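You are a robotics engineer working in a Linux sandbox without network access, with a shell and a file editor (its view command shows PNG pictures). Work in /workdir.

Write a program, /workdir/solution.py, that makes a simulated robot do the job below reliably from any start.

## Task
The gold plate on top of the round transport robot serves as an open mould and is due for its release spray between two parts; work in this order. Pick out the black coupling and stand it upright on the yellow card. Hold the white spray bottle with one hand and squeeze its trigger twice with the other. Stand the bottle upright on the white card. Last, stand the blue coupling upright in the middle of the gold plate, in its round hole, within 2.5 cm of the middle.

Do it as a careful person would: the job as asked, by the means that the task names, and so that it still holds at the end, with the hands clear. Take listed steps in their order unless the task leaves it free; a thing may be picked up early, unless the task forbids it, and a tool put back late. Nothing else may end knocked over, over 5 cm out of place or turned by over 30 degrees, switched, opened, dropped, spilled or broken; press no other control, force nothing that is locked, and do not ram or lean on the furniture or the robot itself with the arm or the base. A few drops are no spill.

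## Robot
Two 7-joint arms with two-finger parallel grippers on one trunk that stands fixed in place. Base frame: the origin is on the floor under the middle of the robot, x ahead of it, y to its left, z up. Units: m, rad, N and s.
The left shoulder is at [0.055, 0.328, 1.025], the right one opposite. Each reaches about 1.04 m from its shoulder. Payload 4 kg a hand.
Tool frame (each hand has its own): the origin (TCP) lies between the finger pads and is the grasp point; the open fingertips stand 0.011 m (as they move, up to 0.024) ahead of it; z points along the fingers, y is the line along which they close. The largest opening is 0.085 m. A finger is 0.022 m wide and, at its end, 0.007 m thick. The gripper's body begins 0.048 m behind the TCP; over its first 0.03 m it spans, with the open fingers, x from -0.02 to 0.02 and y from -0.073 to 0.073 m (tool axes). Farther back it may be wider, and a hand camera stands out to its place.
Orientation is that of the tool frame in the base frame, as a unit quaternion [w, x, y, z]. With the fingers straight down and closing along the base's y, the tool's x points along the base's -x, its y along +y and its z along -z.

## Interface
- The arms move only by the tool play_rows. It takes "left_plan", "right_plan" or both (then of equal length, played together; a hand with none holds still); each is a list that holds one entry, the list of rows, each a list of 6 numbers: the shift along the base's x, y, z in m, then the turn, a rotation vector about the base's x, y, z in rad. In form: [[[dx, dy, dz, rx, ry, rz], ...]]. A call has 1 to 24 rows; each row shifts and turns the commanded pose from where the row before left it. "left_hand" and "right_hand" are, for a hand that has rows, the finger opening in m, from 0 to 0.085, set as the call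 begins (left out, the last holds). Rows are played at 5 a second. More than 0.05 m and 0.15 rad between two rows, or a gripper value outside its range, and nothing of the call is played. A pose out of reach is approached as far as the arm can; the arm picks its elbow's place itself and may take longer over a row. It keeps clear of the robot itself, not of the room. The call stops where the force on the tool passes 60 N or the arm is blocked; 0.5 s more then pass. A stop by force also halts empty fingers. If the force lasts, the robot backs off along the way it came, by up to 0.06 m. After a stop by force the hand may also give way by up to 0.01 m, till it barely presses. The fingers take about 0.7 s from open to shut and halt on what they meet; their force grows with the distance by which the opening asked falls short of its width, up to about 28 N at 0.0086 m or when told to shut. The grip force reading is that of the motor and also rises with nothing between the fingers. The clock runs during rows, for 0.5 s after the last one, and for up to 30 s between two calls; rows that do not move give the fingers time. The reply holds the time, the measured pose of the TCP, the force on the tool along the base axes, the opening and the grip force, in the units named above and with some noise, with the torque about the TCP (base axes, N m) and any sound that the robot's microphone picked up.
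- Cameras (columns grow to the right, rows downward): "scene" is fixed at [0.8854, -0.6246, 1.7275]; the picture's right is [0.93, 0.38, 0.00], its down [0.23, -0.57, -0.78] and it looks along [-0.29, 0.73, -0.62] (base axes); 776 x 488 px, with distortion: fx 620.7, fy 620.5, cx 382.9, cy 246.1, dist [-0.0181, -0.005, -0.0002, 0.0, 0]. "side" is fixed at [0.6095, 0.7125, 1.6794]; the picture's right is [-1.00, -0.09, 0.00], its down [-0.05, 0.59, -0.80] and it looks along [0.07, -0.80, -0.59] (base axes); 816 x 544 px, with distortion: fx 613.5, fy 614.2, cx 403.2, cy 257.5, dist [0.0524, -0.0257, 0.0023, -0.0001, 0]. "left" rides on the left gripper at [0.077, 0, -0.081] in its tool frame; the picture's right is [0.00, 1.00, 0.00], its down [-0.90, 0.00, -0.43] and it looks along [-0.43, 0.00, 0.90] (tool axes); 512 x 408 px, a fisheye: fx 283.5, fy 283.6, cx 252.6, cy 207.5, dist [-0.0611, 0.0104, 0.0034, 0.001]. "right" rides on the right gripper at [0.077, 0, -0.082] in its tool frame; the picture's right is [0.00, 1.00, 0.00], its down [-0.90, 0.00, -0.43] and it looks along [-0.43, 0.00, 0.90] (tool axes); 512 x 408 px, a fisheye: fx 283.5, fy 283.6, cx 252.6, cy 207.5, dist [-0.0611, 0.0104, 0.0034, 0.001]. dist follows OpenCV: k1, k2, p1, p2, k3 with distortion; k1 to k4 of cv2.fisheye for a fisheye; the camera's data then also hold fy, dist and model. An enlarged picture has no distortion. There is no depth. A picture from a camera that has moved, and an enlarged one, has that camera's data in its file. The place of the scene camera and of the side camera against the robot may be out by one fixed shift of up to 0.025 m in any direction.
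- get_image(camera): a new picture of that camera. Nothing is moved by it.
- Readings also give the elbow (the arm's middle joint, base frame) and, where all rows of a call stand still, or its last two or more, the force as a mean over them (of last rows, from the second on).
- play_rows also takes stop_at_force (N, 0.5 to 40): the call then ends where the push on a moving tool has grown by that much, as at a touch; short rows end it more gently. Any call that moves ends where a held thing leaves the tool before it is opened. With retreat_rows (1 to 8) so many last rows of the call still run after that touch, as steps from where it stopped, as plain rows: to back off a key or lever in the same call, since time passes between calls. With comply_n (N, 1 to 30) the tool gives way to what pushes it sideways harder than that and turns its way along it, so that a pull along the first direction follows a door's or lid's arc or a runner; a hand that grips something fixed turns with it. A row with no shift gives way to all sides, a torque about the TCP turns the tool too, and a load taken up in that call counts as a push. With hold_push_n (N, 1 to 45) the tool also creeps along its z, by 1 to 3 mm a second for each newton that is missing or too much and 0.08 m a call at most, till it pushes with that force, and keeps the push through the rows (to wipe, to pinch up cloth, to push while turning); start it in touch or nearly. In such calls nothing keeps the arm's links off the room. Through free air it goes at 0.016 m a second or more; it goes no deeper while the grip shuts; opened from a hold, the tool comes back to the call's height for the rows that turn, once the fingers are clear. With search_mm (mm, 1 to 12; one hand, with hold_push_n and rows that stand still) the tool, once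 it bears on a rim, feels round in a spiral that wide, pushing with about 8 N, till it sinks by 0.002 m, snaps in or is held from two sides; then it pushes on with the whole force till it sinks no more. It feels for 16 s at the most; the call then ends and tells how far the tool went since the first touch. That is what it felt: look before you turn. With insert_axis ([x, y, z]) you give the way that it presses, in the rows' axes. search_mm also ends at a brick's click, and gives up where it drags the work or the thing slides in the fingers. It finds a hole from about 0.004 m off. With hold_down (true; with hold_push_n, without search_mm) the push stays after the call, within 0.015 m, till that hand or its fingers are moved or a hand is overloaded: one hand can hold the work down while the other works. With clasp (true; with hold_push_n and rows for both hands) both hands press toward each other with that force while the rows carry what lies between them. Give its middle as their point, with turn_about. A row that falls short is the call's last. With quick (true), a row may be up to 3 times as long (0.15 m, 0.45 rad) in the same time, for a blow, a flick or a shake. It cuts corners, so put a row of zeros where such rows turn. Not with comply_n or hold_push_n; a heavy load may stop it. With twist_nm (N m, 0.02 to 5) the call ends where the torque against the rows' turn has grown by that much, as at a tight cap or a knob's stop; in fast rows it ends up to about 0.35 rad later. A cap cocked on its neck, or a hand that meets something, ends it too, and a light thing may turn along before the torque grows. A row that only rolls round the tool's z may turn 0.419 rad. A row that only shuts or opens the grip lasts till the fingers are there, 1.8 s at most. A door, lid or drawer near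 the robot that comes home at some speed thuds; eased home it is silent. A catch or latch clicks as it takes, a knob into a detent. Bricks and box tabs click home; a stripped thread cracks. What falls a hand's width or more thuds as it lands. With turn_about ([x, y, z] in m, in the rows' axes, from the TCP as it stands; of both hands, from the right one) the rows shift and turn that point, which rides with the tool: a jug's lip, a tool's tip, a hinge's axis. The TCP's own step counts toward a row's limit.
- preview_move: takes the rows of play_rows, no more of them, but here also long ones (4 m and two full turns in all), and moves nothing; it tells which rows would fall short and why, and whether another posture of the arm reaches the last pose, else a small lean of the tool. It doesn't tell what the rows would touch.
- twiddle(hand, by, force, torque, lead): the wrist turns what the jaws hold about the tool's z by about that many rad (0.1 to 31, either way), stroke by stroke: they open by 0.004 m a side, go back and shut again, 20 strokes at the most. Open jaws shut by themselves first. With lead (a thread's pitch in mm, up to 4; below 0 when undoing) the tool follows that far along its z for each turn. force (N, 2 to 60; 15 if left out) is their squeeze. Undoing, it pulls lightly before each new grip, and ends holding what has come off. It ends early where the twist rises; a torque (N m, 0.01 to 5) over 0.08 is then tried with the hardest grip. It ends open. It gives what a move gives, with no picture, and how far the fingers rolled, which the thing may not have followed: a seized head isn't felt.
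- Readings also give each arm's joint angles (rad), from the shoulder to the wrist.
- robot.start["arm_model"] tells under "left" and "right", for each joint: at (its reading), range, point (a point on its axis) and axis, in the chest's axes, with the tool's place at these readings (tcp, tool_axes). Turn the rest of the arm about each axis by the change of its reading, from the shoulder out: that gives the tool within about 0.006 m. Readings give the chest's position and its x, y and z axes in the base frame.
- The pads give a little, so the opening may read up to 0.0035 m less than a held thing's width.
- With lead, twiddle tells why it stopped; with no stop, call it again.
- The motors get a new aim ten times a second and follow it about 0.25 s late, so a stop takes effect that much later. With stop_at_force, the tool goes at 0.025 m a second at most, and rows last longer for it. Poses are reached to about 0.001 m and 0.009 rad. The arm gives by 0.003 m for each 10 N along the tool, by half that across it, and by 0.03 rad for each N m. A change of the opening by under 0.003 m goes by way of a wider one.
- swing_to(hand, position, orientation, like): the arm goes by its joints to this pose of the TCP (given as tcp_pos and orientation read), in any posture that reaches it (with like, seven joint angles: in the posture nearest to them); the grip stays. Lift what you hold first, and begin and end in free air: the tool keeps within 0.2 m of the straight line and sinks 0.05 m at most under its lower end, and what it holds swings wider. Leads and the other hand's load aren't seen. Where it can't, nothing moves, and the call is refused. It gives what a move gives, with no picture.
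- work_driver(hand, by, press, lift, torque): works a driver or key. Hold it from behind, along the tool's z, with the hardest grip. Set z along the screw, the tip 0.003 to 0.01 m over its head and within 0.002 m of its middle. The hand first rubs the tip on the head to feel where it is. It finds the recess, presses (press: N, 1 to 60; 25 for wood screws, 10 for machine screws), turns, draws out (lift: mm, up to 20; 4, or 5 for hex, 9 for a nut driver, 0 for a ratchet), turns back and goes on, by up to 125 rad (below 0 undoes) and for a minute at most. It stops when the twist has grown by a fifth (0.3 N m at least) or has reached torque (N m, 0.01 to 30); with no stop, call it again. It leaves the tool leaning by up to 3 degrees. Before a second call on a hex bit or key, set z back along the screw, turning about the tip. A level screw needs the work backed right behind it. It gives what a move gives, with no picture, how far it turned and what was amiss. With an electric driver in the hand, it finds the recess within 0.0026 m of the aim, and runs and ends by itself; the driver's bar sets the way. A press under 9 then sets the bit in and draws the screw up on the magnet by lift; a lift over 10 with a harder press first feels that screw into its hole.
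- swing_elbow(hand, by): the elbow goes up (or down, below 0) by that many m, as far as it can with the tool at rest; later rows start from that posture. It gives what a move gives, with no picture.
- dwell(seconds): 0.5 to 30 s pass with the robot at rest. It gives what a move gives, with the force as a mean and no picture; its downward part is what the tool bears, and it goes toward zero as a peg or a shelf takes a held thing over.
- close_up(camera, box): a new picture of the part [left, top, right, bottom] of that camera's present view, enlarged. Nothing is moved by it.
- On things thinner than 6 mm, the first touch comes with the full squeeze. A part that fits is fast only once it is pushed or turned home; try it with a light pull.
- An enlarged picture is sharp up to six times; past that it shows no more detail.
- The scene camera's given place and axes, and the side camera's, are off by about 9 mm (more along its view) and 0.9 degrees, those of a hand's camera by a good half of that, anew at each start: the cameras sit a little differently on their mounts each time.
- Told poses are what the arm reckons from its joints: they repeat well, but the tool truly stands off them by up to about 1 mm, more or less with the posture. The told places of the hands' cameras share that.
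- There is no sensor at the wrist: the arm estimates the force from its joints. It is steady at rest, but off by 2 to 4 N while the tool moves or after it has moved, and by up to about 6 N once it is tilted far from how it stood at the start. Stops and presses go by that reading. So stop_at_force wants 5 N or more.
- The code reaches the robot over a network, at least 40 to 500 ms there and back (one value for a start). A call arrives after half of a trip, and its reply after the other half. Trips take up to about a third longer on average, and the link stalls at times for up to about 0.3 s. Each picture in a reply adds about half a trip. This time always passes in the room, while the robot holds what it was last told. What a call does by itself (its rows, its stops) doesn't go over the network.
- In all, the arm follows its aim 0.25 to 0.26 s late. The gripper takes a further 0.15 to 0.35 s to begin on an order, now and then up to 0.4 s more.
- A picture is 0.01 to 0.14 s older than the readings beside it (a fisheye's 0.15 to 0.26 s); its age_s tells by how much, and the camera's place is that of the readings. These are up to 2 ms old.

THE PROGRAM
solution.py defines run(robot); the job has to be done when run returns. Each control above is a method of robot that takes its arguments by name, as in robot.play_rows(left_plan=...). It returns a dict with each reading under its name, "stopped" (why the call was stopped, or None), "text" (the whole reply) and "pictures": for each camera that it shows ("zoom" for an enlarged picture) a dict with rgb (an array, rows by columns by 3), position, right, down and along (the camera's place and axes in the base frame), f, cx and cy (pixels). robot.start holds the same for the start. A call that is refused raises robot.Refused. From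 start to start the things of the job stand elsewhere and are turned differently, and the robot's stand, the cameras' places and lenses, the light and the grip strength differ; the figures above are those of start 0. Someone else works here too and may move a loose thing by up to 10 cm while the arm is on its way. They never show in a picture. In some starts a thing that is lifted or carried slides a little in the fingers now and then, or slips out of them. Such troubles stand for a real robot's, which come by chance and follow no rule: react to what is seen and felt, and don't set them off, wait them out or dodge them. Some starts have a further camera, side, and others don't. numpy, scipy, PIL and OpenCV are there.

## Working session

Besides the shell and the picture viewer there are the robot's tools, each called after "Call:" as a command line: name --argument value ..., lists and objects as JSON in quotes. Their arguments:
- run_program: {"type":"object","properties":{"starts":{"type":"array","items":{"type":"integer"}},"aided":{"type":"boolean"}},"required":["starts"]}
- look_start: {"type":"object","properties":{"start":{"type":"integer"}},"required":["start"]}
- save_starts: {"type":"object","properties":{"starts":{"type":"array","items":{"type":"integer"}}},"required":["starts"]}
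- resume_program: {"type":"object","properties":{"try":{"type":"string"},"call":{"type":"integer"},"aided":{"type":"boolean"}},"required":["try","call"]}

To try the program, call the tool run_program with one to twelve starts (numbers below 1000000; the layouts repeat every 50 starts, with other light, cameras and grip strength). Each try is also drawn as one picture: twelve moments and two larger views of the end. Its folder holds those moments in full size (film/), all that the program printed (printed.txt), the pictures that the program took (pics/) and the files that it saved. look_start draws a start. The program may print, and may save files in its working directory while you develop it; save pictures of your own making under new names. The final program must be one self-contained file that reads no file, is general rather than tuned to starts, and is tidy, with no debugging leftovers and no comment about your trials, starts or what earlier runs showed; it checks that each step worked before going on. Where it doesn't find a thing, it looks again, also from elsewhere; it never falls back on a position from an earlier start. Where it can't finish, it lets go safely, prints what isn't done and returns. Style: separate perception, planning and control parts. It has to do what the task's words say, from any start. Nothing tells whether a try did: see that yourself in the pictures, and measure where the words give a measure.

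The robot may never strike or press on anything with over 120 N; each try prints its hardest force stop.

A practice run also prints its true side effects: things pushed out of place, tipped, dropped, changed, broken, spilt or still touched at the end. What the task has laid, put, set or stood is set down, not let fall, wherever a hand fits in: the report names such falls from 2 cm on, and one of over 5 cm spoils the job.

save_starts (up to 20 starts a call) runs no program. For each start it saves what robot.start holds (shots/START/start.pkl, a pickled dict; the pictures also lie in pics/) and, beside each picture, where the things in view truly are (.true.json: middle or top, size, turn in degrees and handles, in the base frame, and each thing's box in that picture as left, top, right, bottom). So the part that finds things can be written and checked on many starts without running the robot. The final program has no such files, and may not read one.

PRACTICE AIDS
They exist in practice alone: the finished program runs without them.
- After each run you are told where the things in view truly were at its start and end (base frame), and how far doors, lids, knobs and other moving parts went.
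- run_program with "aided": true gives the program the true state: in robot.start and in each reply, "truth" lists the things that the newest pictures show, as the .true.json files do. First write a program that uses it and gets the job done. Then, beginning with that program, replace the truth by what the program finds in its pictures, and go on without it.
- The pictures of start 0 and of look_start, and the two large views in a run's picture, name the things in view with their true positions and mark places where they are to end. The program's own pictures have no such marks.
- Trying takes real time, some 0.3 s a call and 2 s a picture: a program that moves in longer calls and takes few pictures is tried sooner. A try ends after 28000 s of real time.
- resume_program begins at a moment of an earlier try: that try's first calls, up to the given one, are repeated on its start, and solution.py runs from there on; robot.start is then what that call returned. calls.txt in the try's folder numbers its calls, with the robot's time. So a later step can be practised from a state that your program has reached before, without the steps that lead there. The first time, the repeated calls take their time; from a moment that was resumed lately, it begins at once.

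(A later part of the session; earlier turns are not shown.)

```bash
cd /workdir && wc -l src/*.py dev/*.py && cat src/10_geometry.py src/20_models.py src/25_kinematics.py
```

```text
   117 src/10_geometry.py
   236 src/20_models.py
   100 src/25_kinematics.py
   296 src/30_perception.py
   211 src/35_scene.py
   350 src/40_planning.py
   104 src/50_control.py
   370 src/60_job.py
    43 dev/ba.py
    36 dev/ba2.py
    64 dev/base0.py
     7 dev/build.py
  1794 dev/clean.py
    23 dev/col.py
   103 dev/e1.py
   239 dev/e2.py
     9 dev/ed.py
    56 dev/exp1.py
    16 dev/exp2.py
    42 dev/exp3.py
    26 dev/exp4.py
    26 dev/exp5.py
   424 dev/exp5_full.py
    22 dev/expc.py
     1 dev/few.py
    62 dev/gcal.py
    32 dev/gcal2.py
    29 dev/ik1.py
     9 dev/ik2.py
    11 dev/k1.py
    18 dev/kin0.py
    27 dev/looks.py
    75 dev/mock.py
    12 dev/mont.py
    34 dev/off1.py
    28 dev/rect.py
    73 dev/spy.py
     8 dev/st1.py
     9 dev/summ.py
    15 dev/t_lift.py
    14 dev/t_rel.py
    28 dev/t_swing.py
    14 dev/top.py
  5213 total
"""Change the part in an open mould, with release spray in between.

The black coupling goes from the gold plate to the yellow card. One hand then aims the spray
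bottle at the plate while the other squeezes its trigger twice, the bottle goes to the white
card, and the blue coupling goes into the plate's hole.

Parts: geometry, models, perception, planning, control, job.
Poses are 4 x 4 matrices in the base frame; lengths are in m unless marked as mm.
"""
from collections import namedtuple
from contextlib import suppress
from functools import lru_cache
from itertools import product

import cv2
import numpy as np
from scipy.ndimage import map_coordinates
from scipy.optimize import least_squares, minimize
from scipy.sparse.csgraph import dijkstra
from scipy.spatial import ConvexHull
from scipy.spatial.distance import cdist
from scipy.spatial.transform import Rotation

DEG = np.pi / 180
SIDES = ("left", "right")
OTHER = {"left": "right", "right": "left"}
LEFTWARD = {"left": 1, "right": -1}


class Setback(Exception):
    """A step did not go as planned; the scene has to be looked at afresh."""


# ======================================================================================
# Geometry
# ======================================================================================

def rigid(position=(0, 0, 0), turn=(0, 0, 0)):
    """The pose with this position and this rotation vector."""
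    pose = np.eye(4)
    pose[:3, :3] = cv2.Rodrigues(np.array(turn, float))[0]
    pose[:3, 3] = position
    return pose


def invert(pose):
    return np.linalg.inv(pose)


def apply(pose, points):
    return np.asarray(points) @ pose[:3, :3].T + pose[:3, 3]


def turn_between(first, second):
    """The rotation vector, in base axes, that takes the first pose's axes to the second's."""
    return Rotation.from_matrix(second[:3, :3] @ first[:3, :3].T).as_rotvec()


def separation(first, second):
    """The distance and the angle between two poses."""
    return (np.linalg.norm(second[:3, 3] - first[:3, 3]),
            np.linalg.norm(turn_between(first, second)))


def close_to(first, second, distance, angle):
    return bool(np.all(np.less(separation(first, second), (distance, angle))))


def nudged(pose, shift=(0, 0, 0), turn=(0, 0, 0)):
    """The pose shifted, and turned about its own origin, in base axes."""
    result = rigid(turn=turn) @ pose
    result[:3, 3] = pose[:3, 3] + shift
    return result


def raised(pose, height):
    return rigid((0, 0, height)) @ pose


def backed(tool, distance):
    return tool @ rigid((0, 0, -distance))


def line(first, second, step, swing):
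    """Poses on the straight way from the first to the second, the first left out."""
    shift, turn = second[:3, 3] - first[:3, 3], turn_between(first, second)
    count = int(np.ceil(max(np.linalg.norm(shift) / step, np.linalg.norm(turn) / swing, 1e-6)))
    return [nudged(first, shift * k / count, turn * k / count) for k in range(1, count + 1)]


def tool_pose(point, heading, dip):
    """A tool at the point that closes level, its camera on top, pointing down by the dip."""
    level = np.array([[0, 0, 1, 0], [0, -1, 0, 0], [1, 0, 0, 0], [0, 0, 0, 1.0]])
    return rigid(point, (0, 0, heading)) @ rigid(turn=(0, dip, 0)) @ level


def bearing(vector):
    return np.arctan2(vector[1], vector[0])


def angle_between(first, second):
    """The angle between two vectors, or between the rows of two arrays."""
    return np.arctan2(np.linalg.norm(np.cross(first, second), axis=-1),
                      np.sum(first * second, axis=-1))


def lean(pose):
    """The angle between a pose's z axis and the vertical."""
    return np.arccos(np.clip(pose[2, 2], -1, 1))


def disc_grid(centre, radius, step):
    ticks = np.arange(-int(radius / step), int(radius / step) + 1) * step
    grid = np.array(list(product(ticks, ticks)))
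    return grid[np.linalg.norm(grid, axis=1) <= radius] + centre[:2]


# ======================================================================================
# Models: the shapes of the things, of the transport robot's top and of the gripper
# ======================================================================================

TOP_Z = 1.04
TOP_RADIUS = 0.35
CARD_THICKNESS = 0.0015
PLATE_HEIGHT = 0.028
HOLE_FLOOR = 0.008
HOLE_RADIUS = 0.028
NOZZLE = np.array([0.059, 0, 0.2595])
TRIGGER_PIVOT = np.array([0.036, 0, 0.248])
BOTTLE_HEAD = np.array([0.008, 0, 0.22])

BLACK, BLUE = "black coupling", "blue coupling"
YELLOW, WHITE = "yellow card", "white card"
PLATE, BOTTLE = "gold plate", "spray bottle"
COUPLINGS, CARDS = (BLACK, BLUE), (YELLOW, WHITE)
LYING = rigid((-0.0275, 0, 0.0145), (0, 90 * DEG, 0))

COLOURS = ("any", "orange", "label", "plastic", "yellow", "white", "gold", "steel", "blue",
           "black", "dark")

Decal = namedtuple("Decal", "colour points normal")


def oval(a, z, b=None, at=(0, 0), power=2.0, count=16):
    """Points round a level oval with the half axes a and b."""
    angles = np.arange(count) * 2 * np.pi / count
    unit = np.c_[np.cos(angles), np.sin(angles)]
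    unit = np.sign(unit) * np.abs(unit) ** (2 / power)
    return np.c_[unit * (a, b or a) + at, np.full(count, z)]


def lathe(*levels, at=(0, 0), count=16):
    """A round body from (radius, height) pairs."""
    return np.vstack([oval(radius, z, at=at, count=count) for radius, z in levels])


def block(xs, ys, zs, turn=0.0):
    return apply(rigid(turn=(0, 0, turn)), list(product(xs, ys, zs)))


def slab(outline, half_width):
    """A flat body from its outline in x and z."""
    return np.array([(x, y, z) for x, z in outline for y in (-half_width, half_width)])


class Part:
    """A convex piece of a thing, given in mm, with what is printed on it."""

    def __init__(self, colour, points, decals=()):
        self.colour = COLOURS.index(colour)
        self.points = np.asarray(points) / 1000
        self.centre = self.points.mean(axis=0)
        self.radius = np.linalg.norm(self.points - self.centre, axis=1).max()
        self.planes = np.unique(ConvexHull(self.points).equations.round(5), axis=0)
        self.decals = [Decal(COLOURS.index(name), np.asarray(outline) / 1000, np.asarray(normal))
                       for name, outline, normal in decals]

    def distance(self, points):
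        """A lower bound of each point's distance from the part; below zero inside it."""
        return (points @ self.planes[:, :3].T + self.planes[:, 3]).max(axis=1)


class Shape:
    """A thing: its parts, its key colour, points (mm) that show this colour, and the turn about
    its z axis after which it looks the same (0 for a round one)."""

    def __init__(self, parts, key, probes, period=2 * np.pi):
        self.parts = parts
        self.key = COLOURS.index(key)
        self.probes = np.asarray(probes) / 1000
        self.period = period
        self.points = np.vstack([part.points for part in parts])
        low, high = self.points.min(axis=0), self.points.max(axis=0)
        self.centre = (low + high) / 2
        self.radius = np.linalg.norm(self.points - self.centre, axis=1).max()
        inner = self.centre + 0.018 * np.array(list(product(range(-7, 8), repeat=3)))
        depth = -np.min([part.distance(inner) for part in parts], axis=0)
        self.balls = np.vstack([np.c_[self.points, np.zeros(len(self.points))],
                                np.c_[inner, depth][depth > 0.005]])

    def far_to_near(self, eye):
        if self.period == 0:
            return sorted(self.parts, key=lambda part: -abs(part.centre[2] - eye[2]))
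        return sorted(self.parts, key=lambda part: -part.distance(eye[None])[0])

    def distance(self, pose, balls, ample=0.06):
        """Each ball's distance from the thing at this pose, counted up to what is ample."""
        centres = apply(invert(pose), balls[:, :3])
        near = np.linalg.norm(centres - self.centre, axis=1) - balls[:, 3] < self.radius + ample
        result = np.full(len(balls), ample)
        if near.any():
            distances = np.min([part.distance(centres[near]) for part in self.parts], axis=0)
            result[near] = np.minimum(distances - balls[near, 3], ample)
        return result


def coupling_shape(colour):
    """Origin under the threaded foot, z along the axis."""
    parts = [Part(colour, lathe((10, 0), (10, 9))),
             Part(colour, lathe((14.3, 9), (14.3, 18))),
             Part("any", lathe((12, 18), (12, 25))),
             Part(colour, lathe((14, 25), (15, 37), (15, 49), (12, 55)))]
    probes = [(0, 0, z) for z in (5, 13, 30, 38, 46, 52)]
    return Shape(parts, colour, probes, period=0)


def card_shape(colour):
    probes = list(product((-52, -26, 0, 26, 52), (-28, 0, 28), (1,)))
    return Shape([Part(colour, block((-63.5, 63.5), (-38, 38), (0.5, 1.5)))], colour, probes,
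                 period=np.pi)


def plate_shape():
    """Origin under the middle of the hole, x toward the connector block."""
    up = (0, 0, 1)
    parts = [Part("gold", lathe((66, 0), (66, 28), count=24),
                  [("steel", oval(36, 28), up), ("any", oval(28, 28), up)]),
             Part("gold", block((-86, -64), (-26, 26), (0, 28))),
             Part("gold", block((55, 103), (-34, 34), (0, 26))),
             Part("any", block((48, 88), (-29, 29), (26, 61))),
             Part("any", lathe((12, 10), (12, 61), at=(68, -43), count=8)),
             Part("steel", block((-15, 15), (-81, -63), (3, 29)))]
    parts += [Part("any", lathe((5.8, 28), (5.8, 54), (3.8, 61), at=pin, count=12))
              for pin in ((-8.5, 43), (-22, -44))]
    probes = [oval(52, 28, count=12)]
    for angle, inner in ((125 * DEG, 66), (-125 * DEG, 66), (np.pi, 86)):
        outward = np.array([np.cos(angle), np.sin(angle)])
        parts.append(Part("gold", block((inner, inner + 33), (-15.5, 15.5), (0, 28), angle)))
        parts.append(Part("any", lathe((9, 28), (9, 36), at=outward * (inner + 20), count=8)))
        probes.append(block((inner + 4, inner + 28), (-11, 11), (26,), angle))
    return Shape(parts, "gold", np.vstack(probes))


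def bottle_shape():
    """Origin under the neck, z up the axis, x along the nozzle; the trigger's parts come last."""
    def flank(x):
        return 29 * (1 - abs(x / 52) ** 3) ** (1 / 3)

    def label(colour, side, edges, low, high):
        return [(colour, [(x, side * flank(x), z) for x in (a, b) for z in (low, high)],
                 (flank(a) - flank(b), side * (b - a), 0)) for a, b in zip(edges, edges[1:])]

    edges = (-45, -34, -15, 15, 34, 45)
    labels = (label("label", 1, edges, 16, 88) + label("label", -1, edges, 16, 88)
              + label("plastic", -1, (-41.5, -34, -15, 15, 34, 41.5), 18, 77))
    levels = ((48, 26, 0, 3), (52, 29, 6, 3), (52, 29, 92, 3), (47, 27.5, 110, 2.8),
              (39, 25, 127, 2.5), (23, 19, 160, 2.2), (14.5, 14.3, 180, 2))
    body = np.vstack([oval(a, z, b, power=power) for a, b, z, power in levels])
    parts = [Part("plastic", body, labels),
             Part("plastic", lathe((14, 180), (14, 207))),
             Part("orange", lathe((16.3, 207), (16.3, 227))),
             Part("orange", lathe((10.5, 227), (10.5, 238))),
             Part("plastic", slab([(-19, 238), (10, 239), (45, 250), (45, 267), (41, 270),
                                   (-24, 267)], 11)),
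             Part("plastic", slab([(-19, 238), (-24, 267), (-34, 261), (-41, 230), (-36, 226)], 11)),
             Part("orange", block((45, 59), (-8, 8), (251, 268))),
             Part("orange", slab([(33, 245), (41, 247), (47, 220), (40, 220)], 7.5)),
             Part("orange", slab([(40, 220), (47, 220), (44, 200), (38.5, 200)], 7.5))]
    probes = [(52, 0, 259), (55, 0, 262), (39, 0, 236), (43, 0, 220), (42, 0, 205),
              (0, 0, 212), (8, 8, 212), (8, -8, 212), (-8, 8, 212), (-8, -8, 212)]
    return Shape(parts, "orange", probes)


SHAPES = {BOTTLE: bottle_shape(), PLATE: plate_shape(),
          BLUE: coupling_shape("blue"), BLACK: coupling_shape("black"),
          YELLOW: card_shape("yellow"), WHITE: card_shape("white")}
TRIGGER = Shape(SHAPES[BOTTLE].parts[-2:], "orange", [])
BOTTLE_BUT_TRIGGER = Shape(SHAPES[BOTTLE].parts[:-2], "orange", [])

SHOULDERS = {side: np.array([0.055, 0.328 * LEFTWARD[side], 1.025]) for side in SIDES}
TRUNK_RADIUS = 0.09
FULL_OPENING = 0.085
WRIST_LENGTH = 0.31
UPPER_ARM, FOREARM = 0.421, 0.314
LINK_RADIUS = 0.048
CAMERA_MOUNT = rigid((0.077, 0, -0.0815), (0, -25.49 * DEG, 0)) @ rigid(turn=(0, 0, 90 * DEG))


@lru_cache(maxsize=None)
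def hand_balls(gap):
    """Balls (x, y, z, radius) in the tool frame that fill the hand and wrist at this opening."""
    half = 500 * gap
    tip = np.sqrt(57 ** 2 - (half - 5) ** 2) - 32
    finger = [(x, half + 3.5, tip - back, 3.6)
              for x in (-7.5, -2.5, 2.5, 7.5) for back in np.linspace(3.5, 34, 6)]
    finger += [(x, half + out, tip - back, radius) for x in (-3, 3)
               for out, back, radius in ((6, 12, 5.5), (7, 20, 6), (9, 29, 7), (11, 37, 8))]
    joint, root = np.array([half + 8, tip - 44]), np.array([13, -80])
    finger += [(x, *(joint + share * (root - joint)), 7)
               for x in (-11, 0, 11) for share in (0, 0.2, 0.4, 0.6)]
    finger += [(x, half * share + out, (tip - 11) * share - back, 11) for x in (-4, 4)
               for share, out, back in ((1, 19, 42), (0.85, 27, 55), (0.6, 35, 68), (0.3, 38, 82))]
    finger = np.array(finger)
    body = [(x, y, -60, 12) for x in (-8, 8) for y in (-12, 0, 12)]
    body += [(0, y, -82, 25) for y in (-16, 16)] + [(0, 0, -112, 42)]
    body += [(0, 0, -back, 1000 * LINK_RADIUS) for back in range(150, 320, 32)]
    body += [(x, y, z, 17) for y in (-8, 8) for x, z in ((80, -94), (66, -104), (50, -118))]
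    body += [(56, y, -168, 22) for y in (-28, 0, 28)]
    return np.vstack([finger, finger * (1, -1, 1, 1), body]) / 1000


def placed_balls(pose, balls):
    return np.c_[apply(pose, balls[:, :3]), balls[:, 3]]


def link_balls(first, second):
    """Balls that fill a link of the arm; given arrays of ends, one set for each pair."""
    centres = np.linspace(first, second, 9, axis=-2)
    return np.concatenate([centres, np.full_like(centres[..., :1], LINK_RADIUS)], axis=-1)


def gripper_edges():
    """Edges of the open gripper in the tool frame: points, directions, and ways to the light side.

    They are the sides of the pads and the rims of the holes in the inner links.
    """
    rows = []
    for first, second, count, light in (((11, 44.05, -24.5), (11, 44.05, 7), 10, (0, 1, 0)),
                                        ((11, 49.02, -24.5), (11, 49.02, -1), 6, (0, -1, 0)),
                                        ((-11, 42.5, -24.5), (-11, 42.5, 6), 10, (-1, 0, 0)),
                                        ((-6, 42.5, 11), (6, 42.5, 11), 6, (0, 0, 1)),
                                        ((11, 45.5, -26.52), (11, 47.5, -26.52), 3, (0, 0, 1))):
        along = np.subtract(second, first)
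        rows += [(point, along / np.linalg.norm(along), light)
                 for point in np.linspace(first, second, count)]
    for hole, angle in product(((16.95, 30.63, -56.82), (16.95, 24.83, -63.62)), range(0, 360, 30)):
        out = np.array([0, np.cos(angle * DEG), np.sin(angle * DEG)])
        rows.append((hole + 1.21 * out, (0, -out[2], out[1]), out))
    rows = np.array(rows, float)
    points, along, light = np.concatenate([rows, rows * (1, -1, 1)]).transpose(1, 0, 2)
    return points / 1000, along, light


# ======================================================================================
# Models: the arms
# ======================================================================================

SWIVELS = np.array([0, -20, 20, -40, 40]) * DEG
JOINT_LIMITS = np.array([2.9, 2.1, 2.9, 2.45, 2.9, 1.95, 2.9])
ELBOW, WRIST_BEND = 3, 5

Postures = namedtuple("Postures", "joints elbows strains")
Postures.__doc__ = "Arrays with one row for each swivel of the elbow and each way to bend the wrist."


def dot(first, second):
    return np.sum(first * second, axis=-1)


def beyond(value, limit, scale):
    """A cost that sets in where the value passes the limit."""
    return (np.maximum(value - limit, 0) / scale) ** 2


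def wrists_of(tools):
    return tools[:, :3, 3] - WRIST_LENGTH * tools[:, :3, 2]


def postures(side, tools):
    """The rough postures that give these tool poses; the strain is inf where one is impossible."""
    shoulder, wrists = SHOULDERS[side], wrists_of(tools)
    reach = np.linalg.norm(wrists - shoulder, axis=1, keepdims=True)
    along = (wrists - shoulder) / reach
    up = (0, 0, 1) - along * along[:, 2:]
    up /= np.linalg.norm(up, axis=1, keepdims=True) + 1e-9
    swivels = SWIVELS[:, None, None]
    outward = np.cos(swivels) * up + np.sin(swivels) * np.cross(along, up)
    opening = np.arccos(np.minimum((reach ** 2 + UPPER_ARM ** 2 - FOREARM ** 2)
                                   / (2 * reach * UPPER_ARM), 1))
    upper = np.cos(opening) * along + np.sin(opening) * outward
    elbows = shoulder + UPPER_ARM * upper
    fore, hinge = (wrists - elbows) / FOREARM, np.cross(outward, along)

    front = np.cross(hinge, upper)
    forward = -np.copysign(1, front[..., 2])
    twist = np.arctan2(forward * hinge[..., 2], np.abs(front[..., 2]))
    pitch = np.arctan2(forward * np.hypot(front[..., 2], hinge[..., 2]), upper[..., 2])
    level_hinge = np.cos(twist)[..., None] * hinge + np.sin(twist)[..., None] * front
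    swing = np.arctan2(level_hinge[..., 0], level_hinge[..., 1])
    x, y, z = tools[:, :3, :3].transpose(2, 0, 1)
    sense = LEFTWARD[side]
    joints = np.concatenate([np.stack([
        sense * swing, pitch, sense * twist, angle_between(upper, fore),
        sense * np.arctan2(bend * dot(z, hinge), bend * dot(z, np.cross(hinge, fore))),
        bend * angle_between(fore, z),
        sense * np.arctan2(-bend * dot(fore, y), bend * dot(fore, x))], axis=-1) for bend in (1, -1)])

    roll, bend, spin = np.abs(joints[..., 4:]).transpose(2, 0, 1)
    straightness = -np.hypot(np.sin(bend), 0.35 * np.cos(roll))
    strains = (2 * np.tile(SWIVELS, 2)[:, None] ** 2 + beyond(np.abs(reach[:, 0] - 0.5), 0.12, 0.07)
               + 0.1 * bend ** 2 + beyond(bend, 1.5, 0.3) + beyond(straightness, -0.45, 0.15)
               + beyond(roll, np.pi / 2, 0.7) + beyond(spin, 2.1, 0.5))
    strains[(np.abs(joints) > JOINT_LIMITS).any(axis=-1) | (reach[:, 0] > 0.72)] = np.inf
    return Postures(joints, np.concatenate([elbows, elbows]), strains)


def strain(side, *tools):
    """For arrays of tool poses of equal length: at each index, the strain of the best posture
    in which to pass through them."""
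    strains = postures(side, np.concatenate(tools)).strains
    return strains.reshape(len(strains), len(tools), -1).max(axis=1).min(axis=0)


class Chain:
    """An arm's exact kinematics, from the robot's own model of it."""

    def __init__(self, model, chest):
        self.rest, self.axes = np.array(model["at"]), np.array(model["axis"])
        self.points = np.add(model["point"], chest)
        self.tool = rigid(np.add(model["tcp"], chest))
        self.tool[:3, :3] = np.transpose(model["tool_axes"])

    def place(self, joints):
        """For rows of joint angles: the tool poses, and the points and axes of the joints."""
        motions, points, axes = np.tile(np.eye(4), (len(joints), 1, 1)), [], []
        for point, axis, angles in zip(self.points, self.axes, (joints - self.rest).T):
            points.append(motions[:, :3] @ np.r_[point, 1])
            axes.append(motions[:, :3, :3] @ axis)
            turns = np.tile(np.eye(4), (len(joints), 1, 1))
            turns[:, :3, :3] = Rotation.from_rotvec(np.outer(angles, axis)).as_matrix()
            motions = motions @ rigid(point) @ turns @ rigid(-point)
        return motions @ self.tool, np.stack(points, axis=1), np.stack(axes, axis=1)

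    def solve(self, tools, joints):
        """Rows of joint angles, near the given ones, that give these tool poses."""
        for _ in range(6):
            reached, points, axes = self.place(joints)
            turns = Rotation.from_matrix(tools[:, :3, :3] @ reached[:, :3, :3].transpose(0, 2, 1))
            errors = np.c_[(tools - reached)[:, :3, 3], turns.as_rotvec()][..., None]
            rates = np.concatenate([np.cross(axes, reached[:, None, :3, 3] - points), axes], axis=2)
            damped = rates.transpose(0, 2, 1) @ rates + 0.001 * np.eye(6)
            joints = joints + (rates @ np.linalg.solve(damped, errors))[..., 0]
        return joints
```

```bash
cd /workdir && cat src/40_planning.py
```

```text
# ======================================================================================
# Planning: holds, stances and routes, each rated by a cost
# ======================================================================================

STANDOFF = 0.08
HOVER = 0.025
NECK_HEIGHT = 0.189
TRIGGER_STANDOFF = 0.11
BOTTLE_RELEASE = 0.04
BOTTLE_REACH = 0.83
BLOCKED = 1000

HUBS = {side: tool_pose((0.35, 0.34 * sign, 1.43), -35 * DEG * sign, 35 * DEG)
        for side, sign in LEFTWARD.items()}
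WRIST_TURNS = {side: tool_pose((0.6, 0.34 * sign, 1.42), 0, 0) for side, sign in LEFTWARD.items()}
HUB_JOINTS = [-0.15, -0.29, 0.5, 1.22, -0.77, 1.74, 0.95]
LOOKOUTS = [(side, tool_pose((x, y * sign, z), heading * DEG * sign, dip * DEG))
            for x, y, z, heading, dip in ((0.45, 0.08, 1.38, -10, 40), (0.58, 0.28, 1.36, -60, 38))
            for side, sign in LEFTWARD.items()]

Hold = namedtuple("Hold", "side grip opening cost")
Hold.__doc__ = "A way to hold a thing; grip is the tool's pose in the thing's frame."
Stance = namedtuple("Stance", "cost hold pose tool")
Stance.__doc__ = "A hand that holds a thing at a pose."
Stop = namedtuple("Stop", "tool joints strain")
Stop.__doc__ = "A posture on an arm's way."


def cheapest(stances):
    return min(filter(None, stances), key=lambda stance: stance.cost, default=None)


@lru_cache(maxsize=None)
def holds_for(name, upright=True):
    """The bottle is held by its neck, where the collar keeps it from falling."""
    if name == BOTTLE:
        grips = [(backed(tool_pose((0, 0, NECK_HEIGHT), sign * heading * DEG, 0), 0.004),
                  1.5 * (heading in (105, 165))) for sign in (1, -1)
                 for heading in (0, 15, 30, 45, 60, 75, 90, 105, 165, 180)]
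        return [Hold(side, grip, 0.043, cost) for side, (grip, cost) in product(SIDES, grips[:-1])]
    if upright:
        grips = [(tool_pose((0, 0, height), 0, dip * DEG), abs(dip - 50) / 50 + 100 * (height - 0.04))
                 for dip, height in product((35, 50, 65, 80), (0.04, 0.046, 0.051))]
    else:
        grips = [(tool_pose((0, 0, 0.038), 0, dip * DEG) @ rigid((0, 0, -short), (0, 0, roll)),
                  50 * short) for dip, short, roll in product((-50, -25, 0, 25, 40, 55, 70),
                                                              (0, 0.008, 0.014), (0, np.pi))]
    return [Hold(side, grip, 0.043, cost) for side, (grip, cost) in product(SIDES, grips)]


def is_upright(pose):
    return lean(pose) < 15 * DEG


def turned(pose, step=10):
    return np.array([pose @ rigid(turn=(0, 0, yaw * DEG)) for yaw in range(0, 360, step)])


def equivalents(name, pose):
    """The poses in which the thing looks just the same and offers its holds the right way up."""
    if name == BOTTLE:
        return pose[None]
    if is_upright(pose):
        return turned(pose)
    level = np.arctan2(pose[2, 1], pose[2, 0])
    return np.array([pose @ rigid(turn=(0, 0, level + roll * DEG))
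                     for roll in (0, 180, -20, 20, 160, 200)])


def trigger_grip(holding):
    """The open hand opposite the holding one, a pad just ahead of the trigger (bottle's frame)."""
    heading = -np.copysign(90 * DEG, holding[1, 2])
    return backed(tool_pose((0.0495 - FULL_OPENING / 2, 0, 0.2), heading, 0), 0.001)


def overreach(side, tools):
    """By how much these tool poses are too far out for the shoulder to bear the bottle."""
    return np.maximum(np.linalg.norm(tools[..., :2, 3] - SHOULDERS[side][:2], axis=-1)
                      - BOTTLE_REACH, 0)


def crowding(room):
    return (0.012 / room) ** 2 if room > 0.002 else np.inf


class Planner:
    """Chooses stances and routes for the scene and the arms as they are."""

    def __init__(self, scene, arms):
        self.scene, self.arms = scene, arms
        self.failed = []

    def room(self, side, tools, gap, ignore=None, carried=None, other_arm=True, elbows=None):
        """For each tool pose, the least distance of the arm and the balls it carries (tool frame)
        from the things, the trunk and the other arm. It is below zero at the top's level."""
        tools = np.asarray(tools)
        if elbows is None:
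            options = postures(side, tools)
            elbows = options.elbows[options.strains.argmin(axis=0), np.arange(len(tools))]
        local = hand_balls(gap) if carried is None else np.vstack([hand_balls(gap), carried])
        hands = np.array([placed_balls(tool, local) for tool in tools])
        balls = np.concatenate([hands, link_balls(elbows, wrists_of(tools))], axis=1).reshape(-1, 4)
        distances = [np.hypot(*balls[:, :2].T) - balls[:, 3] - TRUNK_RADIUS,
                     8 * (balls[:, 2] - balls[:, 3] - TOP_Z)]
        distances += [SHAPES[name].distance(pose, balls) for name, pose in self.scene.poses().items()
                      if name != ignore and name not in CARDS]
        if other_arm:
            other = self.arms.balls(OTHER[side], coarse=True)
            distances.append((cdist(balls[:, :3], other[:, :3]) - other[:, 3]).min(axis=1) - balls[:, 3])
        return np.min(distances, axis=0).reshape(len(tools), -1).min(axis=1)

    def room_as_is(self, side, tools, elbows=None):
        """The room at these tool poses for the hand with its present opening and load."""
        load = self.scene.load(side)
        carried = placed_balls(self.scene.held[load][1], SHAPES[load].balls) if load else None
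        return self.room(side, tools, round(self.arms.gap(side), 3), load, carried, elbows=elbows)

    def habit(self, side, tools):
        """Small costs that favour tool poses near the present one, and shun those that failed."""
        def apart(pose):
            cosine = (np.einsum("nij,ij->n", tools[:, :3, :3], pose[:3, :3]) - 1) / 2
            return (np.linalg.norm(tools[:, :3, 3] - pose[:3, 3], axis=1),
                    np.arccos(np.clip(cosine, -1, 1)))

        distance, angle = apart(self.arms.tool(side))
        costs = 0.5 * distance + 0.2 * angle
        for failed_side, pose in self.failed:
            distance, angle = apart(pose)
            costs += 4 * ((failed_side == side) & (distance < 0.05) & (angle < 25 * DEG))
        return costs

    def stance(self, name, hold, poses, extra=0):
        """The best of these poses at which to take up or set down the thing, or None."""
        tools = poses @ hold.grip
        costs = (hold.cost + extra + self.habit(hold.side, tools)
                 + 60 * (name == BOTTLE) * overreach(hold.side, tools)
                 + strain(hold.side, tools, backed(tools, STANDOFF), raised(tools, 2 * HOVER)))
        best, limit = None, np.inf
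        for index in np.argsort(costs):
            if costs[index] >= limit:
                break
            way = [backed(tools[index], back) for back in (0, 0.02, 0.045, STANDOFF)]
            way.append(raised(tools[index], HOVER))
            cost = costs[index] + crowding(self.room(hold.side, way, hold.opening, name).min())
            if cost < limit:
                best, limit = Stance(cost, hold, poses[index], tools[index]), cost
        return best

    def seating(self, name, support):
        """A function that gives, for a hold, the best stance for standing the thing there."""
        seat = self.scene.seat(support)
        shifts = [0] if support == PLATE else [0, -0.015, 0.015, -0.03, 0.03]
        others = [other for other in SHAPES if other not in CARDS and other != support]
        poses, extra = [], []
        for shift in shifts:
            for pose in turned(seat @ rigid((shift, 0, 0))):
                across = (pose[:3, 0] @ seat[:3, 1]) ** 2 if name == BOTTLE else 0
                poses.append(pose)
                extra.append(60 * abs(shift) + 1.5 * across
                             + crowding(self.scene.free_space(name, pose, others)))
        return lambda hold: self.stance(name, hold, np.array(poses), np.array(extra))

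    def aiming(self, hold):
        """The best stance for spraying the plate, in which the other hand can get at the trigger."""
        if abs(hold.grip[1, 2]) < np.cos(12 * DEG):
            return None
        target = self.scene.resting[PLATE][:3, 3] + (0, 0, PLATE_HEIGHT)
        poses = np.array([rigid((*target[:2], TOP_Z + height), (0, 0, heading * DEG))
                          @ rigid((-distance, 0, 0), (0, tilt * DEG, 0)) @ rigid((0, 0, -NECK_HEIGHT))
                          for heading, distance, height, tilt in product(
                              range(-60, 61, 10), (0.26, 0.31, 0.36, 0.41), (0.225, 0.285), (22, 35))])
        miss = angle_between(poses[:, :3, 0], target - (poses @ np.r_[NOZZLE, 1])[:, :3])
        side, helper = hold.side, OTHER[hold.side]
        tools, helping = poses @ hold.grip, poses @ trigger_grip(hold.grip)
        costs = ((miss / (10 * DEG)) ** 2 + strain(side, tools) + self.habit(side, tools)
                 + strain(helper, helping, backed(helping, TRIGGER_STANDOFF)))
        carried = placed_balls(invert(hold.grip), SHAPES[BOTTLE].balls)
        best, limit = None, np.inf
        for index in np.argsort(costs):
            if costs[index] >= limit:
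                break
            upright = self.untilted(tools[index], poses[index])
            way = [helping[index], backed(helping[index], TRIGGER_STANDOFF)]
            room = min(self.room(side, [upright, *line(upright, tools[index], 1, 0.2)], 0.03,
                                 BOTTLE, carried).min(),
                       self.room(helper, way, FULL_OPENING, BOTTLE, other_arm=False).min())
            cost = costs[index] + crowding(room - 0.012)
            if cost < limit:
                best, limit = Stance(cost, hold, poses[index], tools[index]), cost
        return best

    @staticmethod
    def untilted(tool, pose):
        """The tool, turned where it is so that the thing it holds at this pose is upright."""
        axis = np.cross(pose[:3, 2], (0, 0, 1))
        return nudged(tool, turn=axis * lean(pose) / max(np.linalg.norm(axis), 1e-9))

    def parking(self, name, picks, next_holds=None, rest=np.eye(4)):
        """The best free spot on the top for the thing, once it is held as in one of the picks,
        from which one of the next holds can take it up again: (pick, stance there) or None."""
        here = self.scene.poses()[name][:2, 3]
        spots = disc_grid(self.scene.top, TOP_RADIUS - 0.07, 0.055)
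        spots = spots[np.argsort(np.linalg.norm(spots - here, axis=1))]
        floor = min((hold.cost for hold in next_holds or ()), default=0)
        plans = []
        for spot in spots:
            base = rigid((*spot, TOP_Z))
            way = 2 * np.linalg.norm(spot - here)
            for pose in ([base] if is_round(SHAPES[name], rest) else turned(base, 15)) @ rest:
                space = self.scene.free_space(name, pose, SHAPES)
                if space < 0.015:
                    continue
                poses = equivalents(name, pose)
                again = Stance(0, None, None, None) if next_holds is None else cheapest(
                    self.stance(name, hold, poses) for hold in next_holds)
                for pick in picks if again else ():
                    put = self.stance(name, pick.hold, poses, way + again.cost + crowding(space / 2))
                    if put:
                        plans.append((pick, put))
            if plans and min(put.cost for _, put in plans) < floor + 3 + 8 * way:
                break
        return min(plans, key=lambda plan: plan[0].cost + plan[1].cost, default=None)

    def useful_holds(self, name, purpose, count=6):
        stances = sorted(filter(None, map(purpose, holds_for(name))), key=lambda stance: stance.cost)
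        return [stance.hold._replace(cost=stance.cost) for stance in stances[:count]]

    def pick(self, name, purpose):
        """How to take up the thing for a purpose, which gives a stance for each hold that suits it.

        The result is the stance, and None or the stance in which to park it for a better hold.
        """
        pose = self.scene.resting[name]
        picks = [self.stance(name, hold, equivalents(name, pose))
                 for hold in holds_for(name, is_upright(pose))]
        picks = sorted(filter(None, picks), key=lambda stance: stance.cost)
        if not picks:
            raise Setback(f"no hand can get at the {name}")
        plans = []
        if is_upright(pose):
            for pick in picks:
                if plans and pick.cost > min(cost for cost, _ in plans):
                    break
                use = purpose(pick.hold)
                plans += [(pick.cost + use.cost, (pick, None))] if use else []
        useful = self.useful_holds(name, purpose)
        if not useful:
            raise Setback(f"no hand can bring the {name} to where it is needed")
        if all(cost > picks[0].cost + useful[0].cost + 6 for cost, _ in plans):
            plan = self.parking(name, picks[:24], useful)
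            if plan is None and not is_upright(pose):
                righting = [hold for hold in holds_for(name, False) if hold.grip[2, 2] < -0.6]
                plan = self.parking(name, picks[:8], righting, LYING)
            plans += [(plan[0].cost + plan[1].cost + 5, plan)] if plan else []
        if not plans:
            raise Setback(f"no way to get a useful hold on the {name}")
        return min(plans, key=lambda plan: plan[0])[1]

    def lifting(self, name, height):
        """The tool pose to which to lift the held thing; a far bottle is drawn nearer as it rises."""
        side = self.scene.holder(name)
        tool = raised(self.arms.tool(side), height)
        excess = overreach(side, tool)
        if name != BOTTLE or excess == 0:
            return tool
        inward = bearing(SHOULDERS[side] - tool[:3, 3])
        ends = [nudged(tool, apply(rigid(turn=(0, 0, inward + aside)), (excess / np.cos(aside), 0, 0)))
                for aside in np.array([0, -15, 15, -30, 30, -45, 45]) * DEG]
        return max(ends, key=lambda end: self.room_as_is(
            side, line(raised(tool, 0.005 - height), end, 0.01, 1)).clip(max=0.025).sum())

    def stops(self, side, tools, rough_joints, strains):
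        """The exact postures, near the rough ones, for those of the tool poses that have one."""
        chain = self.arms.chains[side]
        joints = chain.solve(tools, rough_joints)
        exact = np.abs(chain.place(joints)[0] - tools).max(axis=(1, 2)) < 0.003
        sound = exact & (np.abs(joints) < JOINT_LIMITS + 0.07).all(axis=1) & np.isfinite(strains)
        return [Stop(*stop) for stop in zip(tools[sound], joints[sound], strains[sound])]

    def arrivals(self, side, end, onward, wrist_up):
        """The best postures at the end of a way, from which the tool goes on to the onward poses."""
        options = postures(side, np.array([end, *onward]))
        strains = options.strains.max(axis=1)
        strains[wrist_up & (options.joints[:, 0, WRIST_BEND] > 0)] = np.inf
        best = np.argsort(strains)[:4]
        return self.stops(side, np.array([end] * len(best)), options.joints[best, 0], strains[best])

    def stopovers(self, side, end):
        """Postures through which the way from the present one to this tool pose may lead."""
        start = self.arms.tool(side)
        shift, turn = (end - start)[:3, 3], turn_between(start, end)
        across = rigid(turn=(0, 0, bearing(shift)))[:3, 1]
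        leaving, nearing = ([backed(pose, 0.1), *(raised(pose, rise) for rise in (0.035, 0.07, 0.14, 0.28))]
                            for pose in (start, end))
        midway = [nudged(start, share * shift + aside * across + (0, 0, rise), share * turn)
                  for (share, aside), rise in product(
                      ((0.25, 0), (0.75, 0), (0.5, 0), (0.5, -0.1), (0.5, 0.1), (0.5, -0.2), (0.5, 0.2)),
                      (0, 0.07, 0.2))]
        tools = np.array([HUBS[side], WRIST_TURNS[side], *leaving, *nearing, *midway])
        options, index = postures(side, tools), np.arange(len(tools))
        stops = self.stops(side, np.array(leaving), np.array([self.arms.joints(side)] * len(leaving)),
                           np.ones(len(leaving)))
        for joints, strains in zip(np.split(options.joints, 2), np.split(options.strains, 2)):
            stops += self.stops(side, tools, joints[strains.argmin(axis=0), index], strains.min(axis=0))
        return stops

    def leg_cost(self, side, first, second, least_room):
        """What it costs, beyond the way itself, to swing from one posture to another."""
        count = 3 + int(np.abs(second.joints - first.joints).max() / 0.04)
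        tools, points, _ = self.arms.chains[side].place(np.linspace(first.joints, second.joints, count))
        path = tools[:, :3, 3]
        astray = cdist(path, np.linspace(path[0], path[-1])).min(axis=1).max()
        if astray > 0.17 or path[:, 2].min() < path[[0, -1], 2].min() - 0.04:
            return 5 * BLOCKED
        room = self.room_as_is(side, tools[1:], points[1:, ELBOW])
        cost = np.sum(beyond(-room, -0.03, 0.03)) / 2 + BLOCKED * np.sum(room < least_room)
        if self.scene.load(side) == BOTTLE:
            tilt = angle_between(tools[:, 2, :3], self.arms.tool(side)[2, :3]).max()
            cost += beyond(tilt, 2 * DEG, 8 * DEG) + 60 * overreach(side, tools[1:]).mean()
        return cost

    def route(self, side, end, onward=(), wrist_up=False, anyhow=False):
        """The cheapest way to this tool pose, as a list of stops to swing through.

        Unless it is wanted anyhow, there is none if every way comes too near to something.
        """
        arrivals = self.arrivals(side, end, onward, wrist_up)
        if not arrivals:
            raise Setback(f"the {side} arm has no posture for that")
        stops = [Stop(self.arms.tool(side), self.arms.joints(side), 0), *arrivals,
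                 *self.stopovers(side, end)]
        goals = np.arange(len(arrivals)) + 1
        tolls = 0.1 + 0.03 * np.array([stop.strain for stop in stops])
        tolls[goals] += [stop.strain for stop in arrivals]
        costs = tolls + 0.25 * cdist(*[[stop.joints for stop in stops]] * 2)
        least_room = min(0.002, self.room_as_is(side, [stops[0].tool])[0] - 0.002)
        checked = set()
        while True:
            totals, earlier = dijkstra(costs, indices=0, return_predecessors=True)
            way = [goals[totals[goals].argmin()]]
            if totals[way[0]] > BLOCKED and not anyhow:
                raise Setback(f"no clear way for the {side} arm")
            while way[0] != 0:
                way.insert(0, earlier[way[0]])
            unchecked = set(zip(way, way[1:])) - checked
            if not unchecked:
                return [stops[index] for index in way[1:]]
            for first, second in unchecked:
                costs[first, second] += self.leg_cost(side, stops[first], stops[second], least_room)
            checked |= unchecked
```

```bash
cd /workdir && cat src/50_control.py
```

```text
# ======================================================================================
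# Control
# ======================================================================================

Pace = namedtuple("Pace", "step swing")
BRISK, STEADY, GENTLE, CREEPING = (Pace(0.04, 0.12), Pace(0.02, 0.08), Pace(0.012, 0.05),
                                   Pace(0.003, 0.02))


def row_between(first, second):
    return np.r_[second[:3, 3] - first[:3, 3], turn_between(first, second)].tolist()


class Arms:
    """The arms and grippers, with their latest readings."""

    MOST_ROWS = 24

    def __init__(self, robot):
        self.robot = robot
        self.reading = robot.start
        self.chains = {side: Chain(robot.start["arm_model"][side], robot.start["chest position"])
                       for side in SIDES}
        self.clicks = 0

    def tool(self, side):
        w, x, y, z = self.reading[side + "_orientation"]
        return rigid(self.reading[side + "_tcp_pos"], Rotation.from_quat([x, y, z, w]).as_rotvec())

    def joints(self, side):
        return np.array(self.reading[side + "_joint angles"])

    def gap(self, side):
        return self.reading[side + "_finger_gap"]

    def force(self, side):
        return np.array(self.reading[side + "_force"])

    def is_gripping(self, side):
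        """Whether the shut fingers are as far apart as a coupling or the bottle's neck is thick."""
        return 0.018 < self.gap(side) < 0.038

    def balls(self, side, coarse=False):
        """Balls that fill the whole arm as it stands."""
        tool, elbow = self.tool(side), np.array(self.reading[side + "_elbow"])
        hand = hand_balls(round(self.gap(side), 3))
        if coarse:
            hand = np.vstack([hand[hand[:, 3] > 0.015], (0, 0, -0.025, 0.035 + self.gap(side) / 2)])
        return np.vstack([placed_balls(tool, hand), link_balls(SHOULDERS[side], elbow),
                          link_balls(elbow, backed(tool, WRIST_LENGTH)[:3, 3])])

    def call(self, control, **arguments):
        try:
            self.reading = control(**arguments)
        except self.robot.Refused as refusal:
            raise Setback(f"a move was refused: {refusal}") from refusal
        self.clicks += "click" in self.reading["text"].partition("heard")[2]

    def wait(self, seconds):
        self.call(self.robot.dwell, seconds=seconds)

    def grip(self, side, opening):
        self.call(self.robot.play_rows, **{side + "_plan": [[[0.0] * 6]], side + "_hand": opening})

    def move(self, side, target, pace, **options):
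        """Go straight toward the target; the result tells whether the move ran to its end."""
        poses = [self.tool(side), *line(self.tool(side), target, *pace)]
        rows = [row_between(first, second) for first, second in zip(poses, poses[1:])]
        for first in range(0, len(rows), self.MOST_ROWS):
            self.call(self.robot.play_rows, **{side + "_plan": [rows[first:first + self.MOST_ROWS]]},
                      **options)
            if self.reading["stopped"]:
                return False
        return True

    def go(self, side, target, pace, **options):
        """Go straight to the target, and make sure of being there."""
        for distance, angle in ((0.003, 2 * DEG), (0.008, 4 * DEG)):
            if not self.move(side, target, pace, **options):
                raise Setback(f"the {side} arm was stopped: {self.reading['stopped']}")
            if close_to(self.tool(side), target, distance, angle):
                return
        raise Setback(f"the {side} arm fell short")

    def swing(self, side, target, joints):
        """Go by the joints to the target, in the posture nearest to these joint angles."""
        x, y, z, w = Rotation.from_matrix(target[:3, :3]).as_quat().tolist()
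        self.call(self.robot.swing_to, hand=side, position=target[:3, 3].tolist(),
                  orientation=[w, x, y, z], like=list(map(float, joints)))
        if self.reading["stopped"] or not close_to(self.tool(side), target, 0.008, 4 * DEG):
            raise Setback(f"the {side} arm did not arrive: {self.reading['stopped']}")

    def lower(self, side, target):
        """Lower a held thing to the target pose of the tool and feel for its support.

        The result is the height over the target at which it came to bear.
        """
        for _ in range(3):
            before = self.tool(side)[2, 3]
            free = self.move(side, raised(target, -0.007), CREEPING, stop_at_force=6)
            height = self.tool(side)[2, 3]
            if free or height < target[2, 3] + 0.003 or before - height < 0.003:
                break
        return height - target[2, 3]
```

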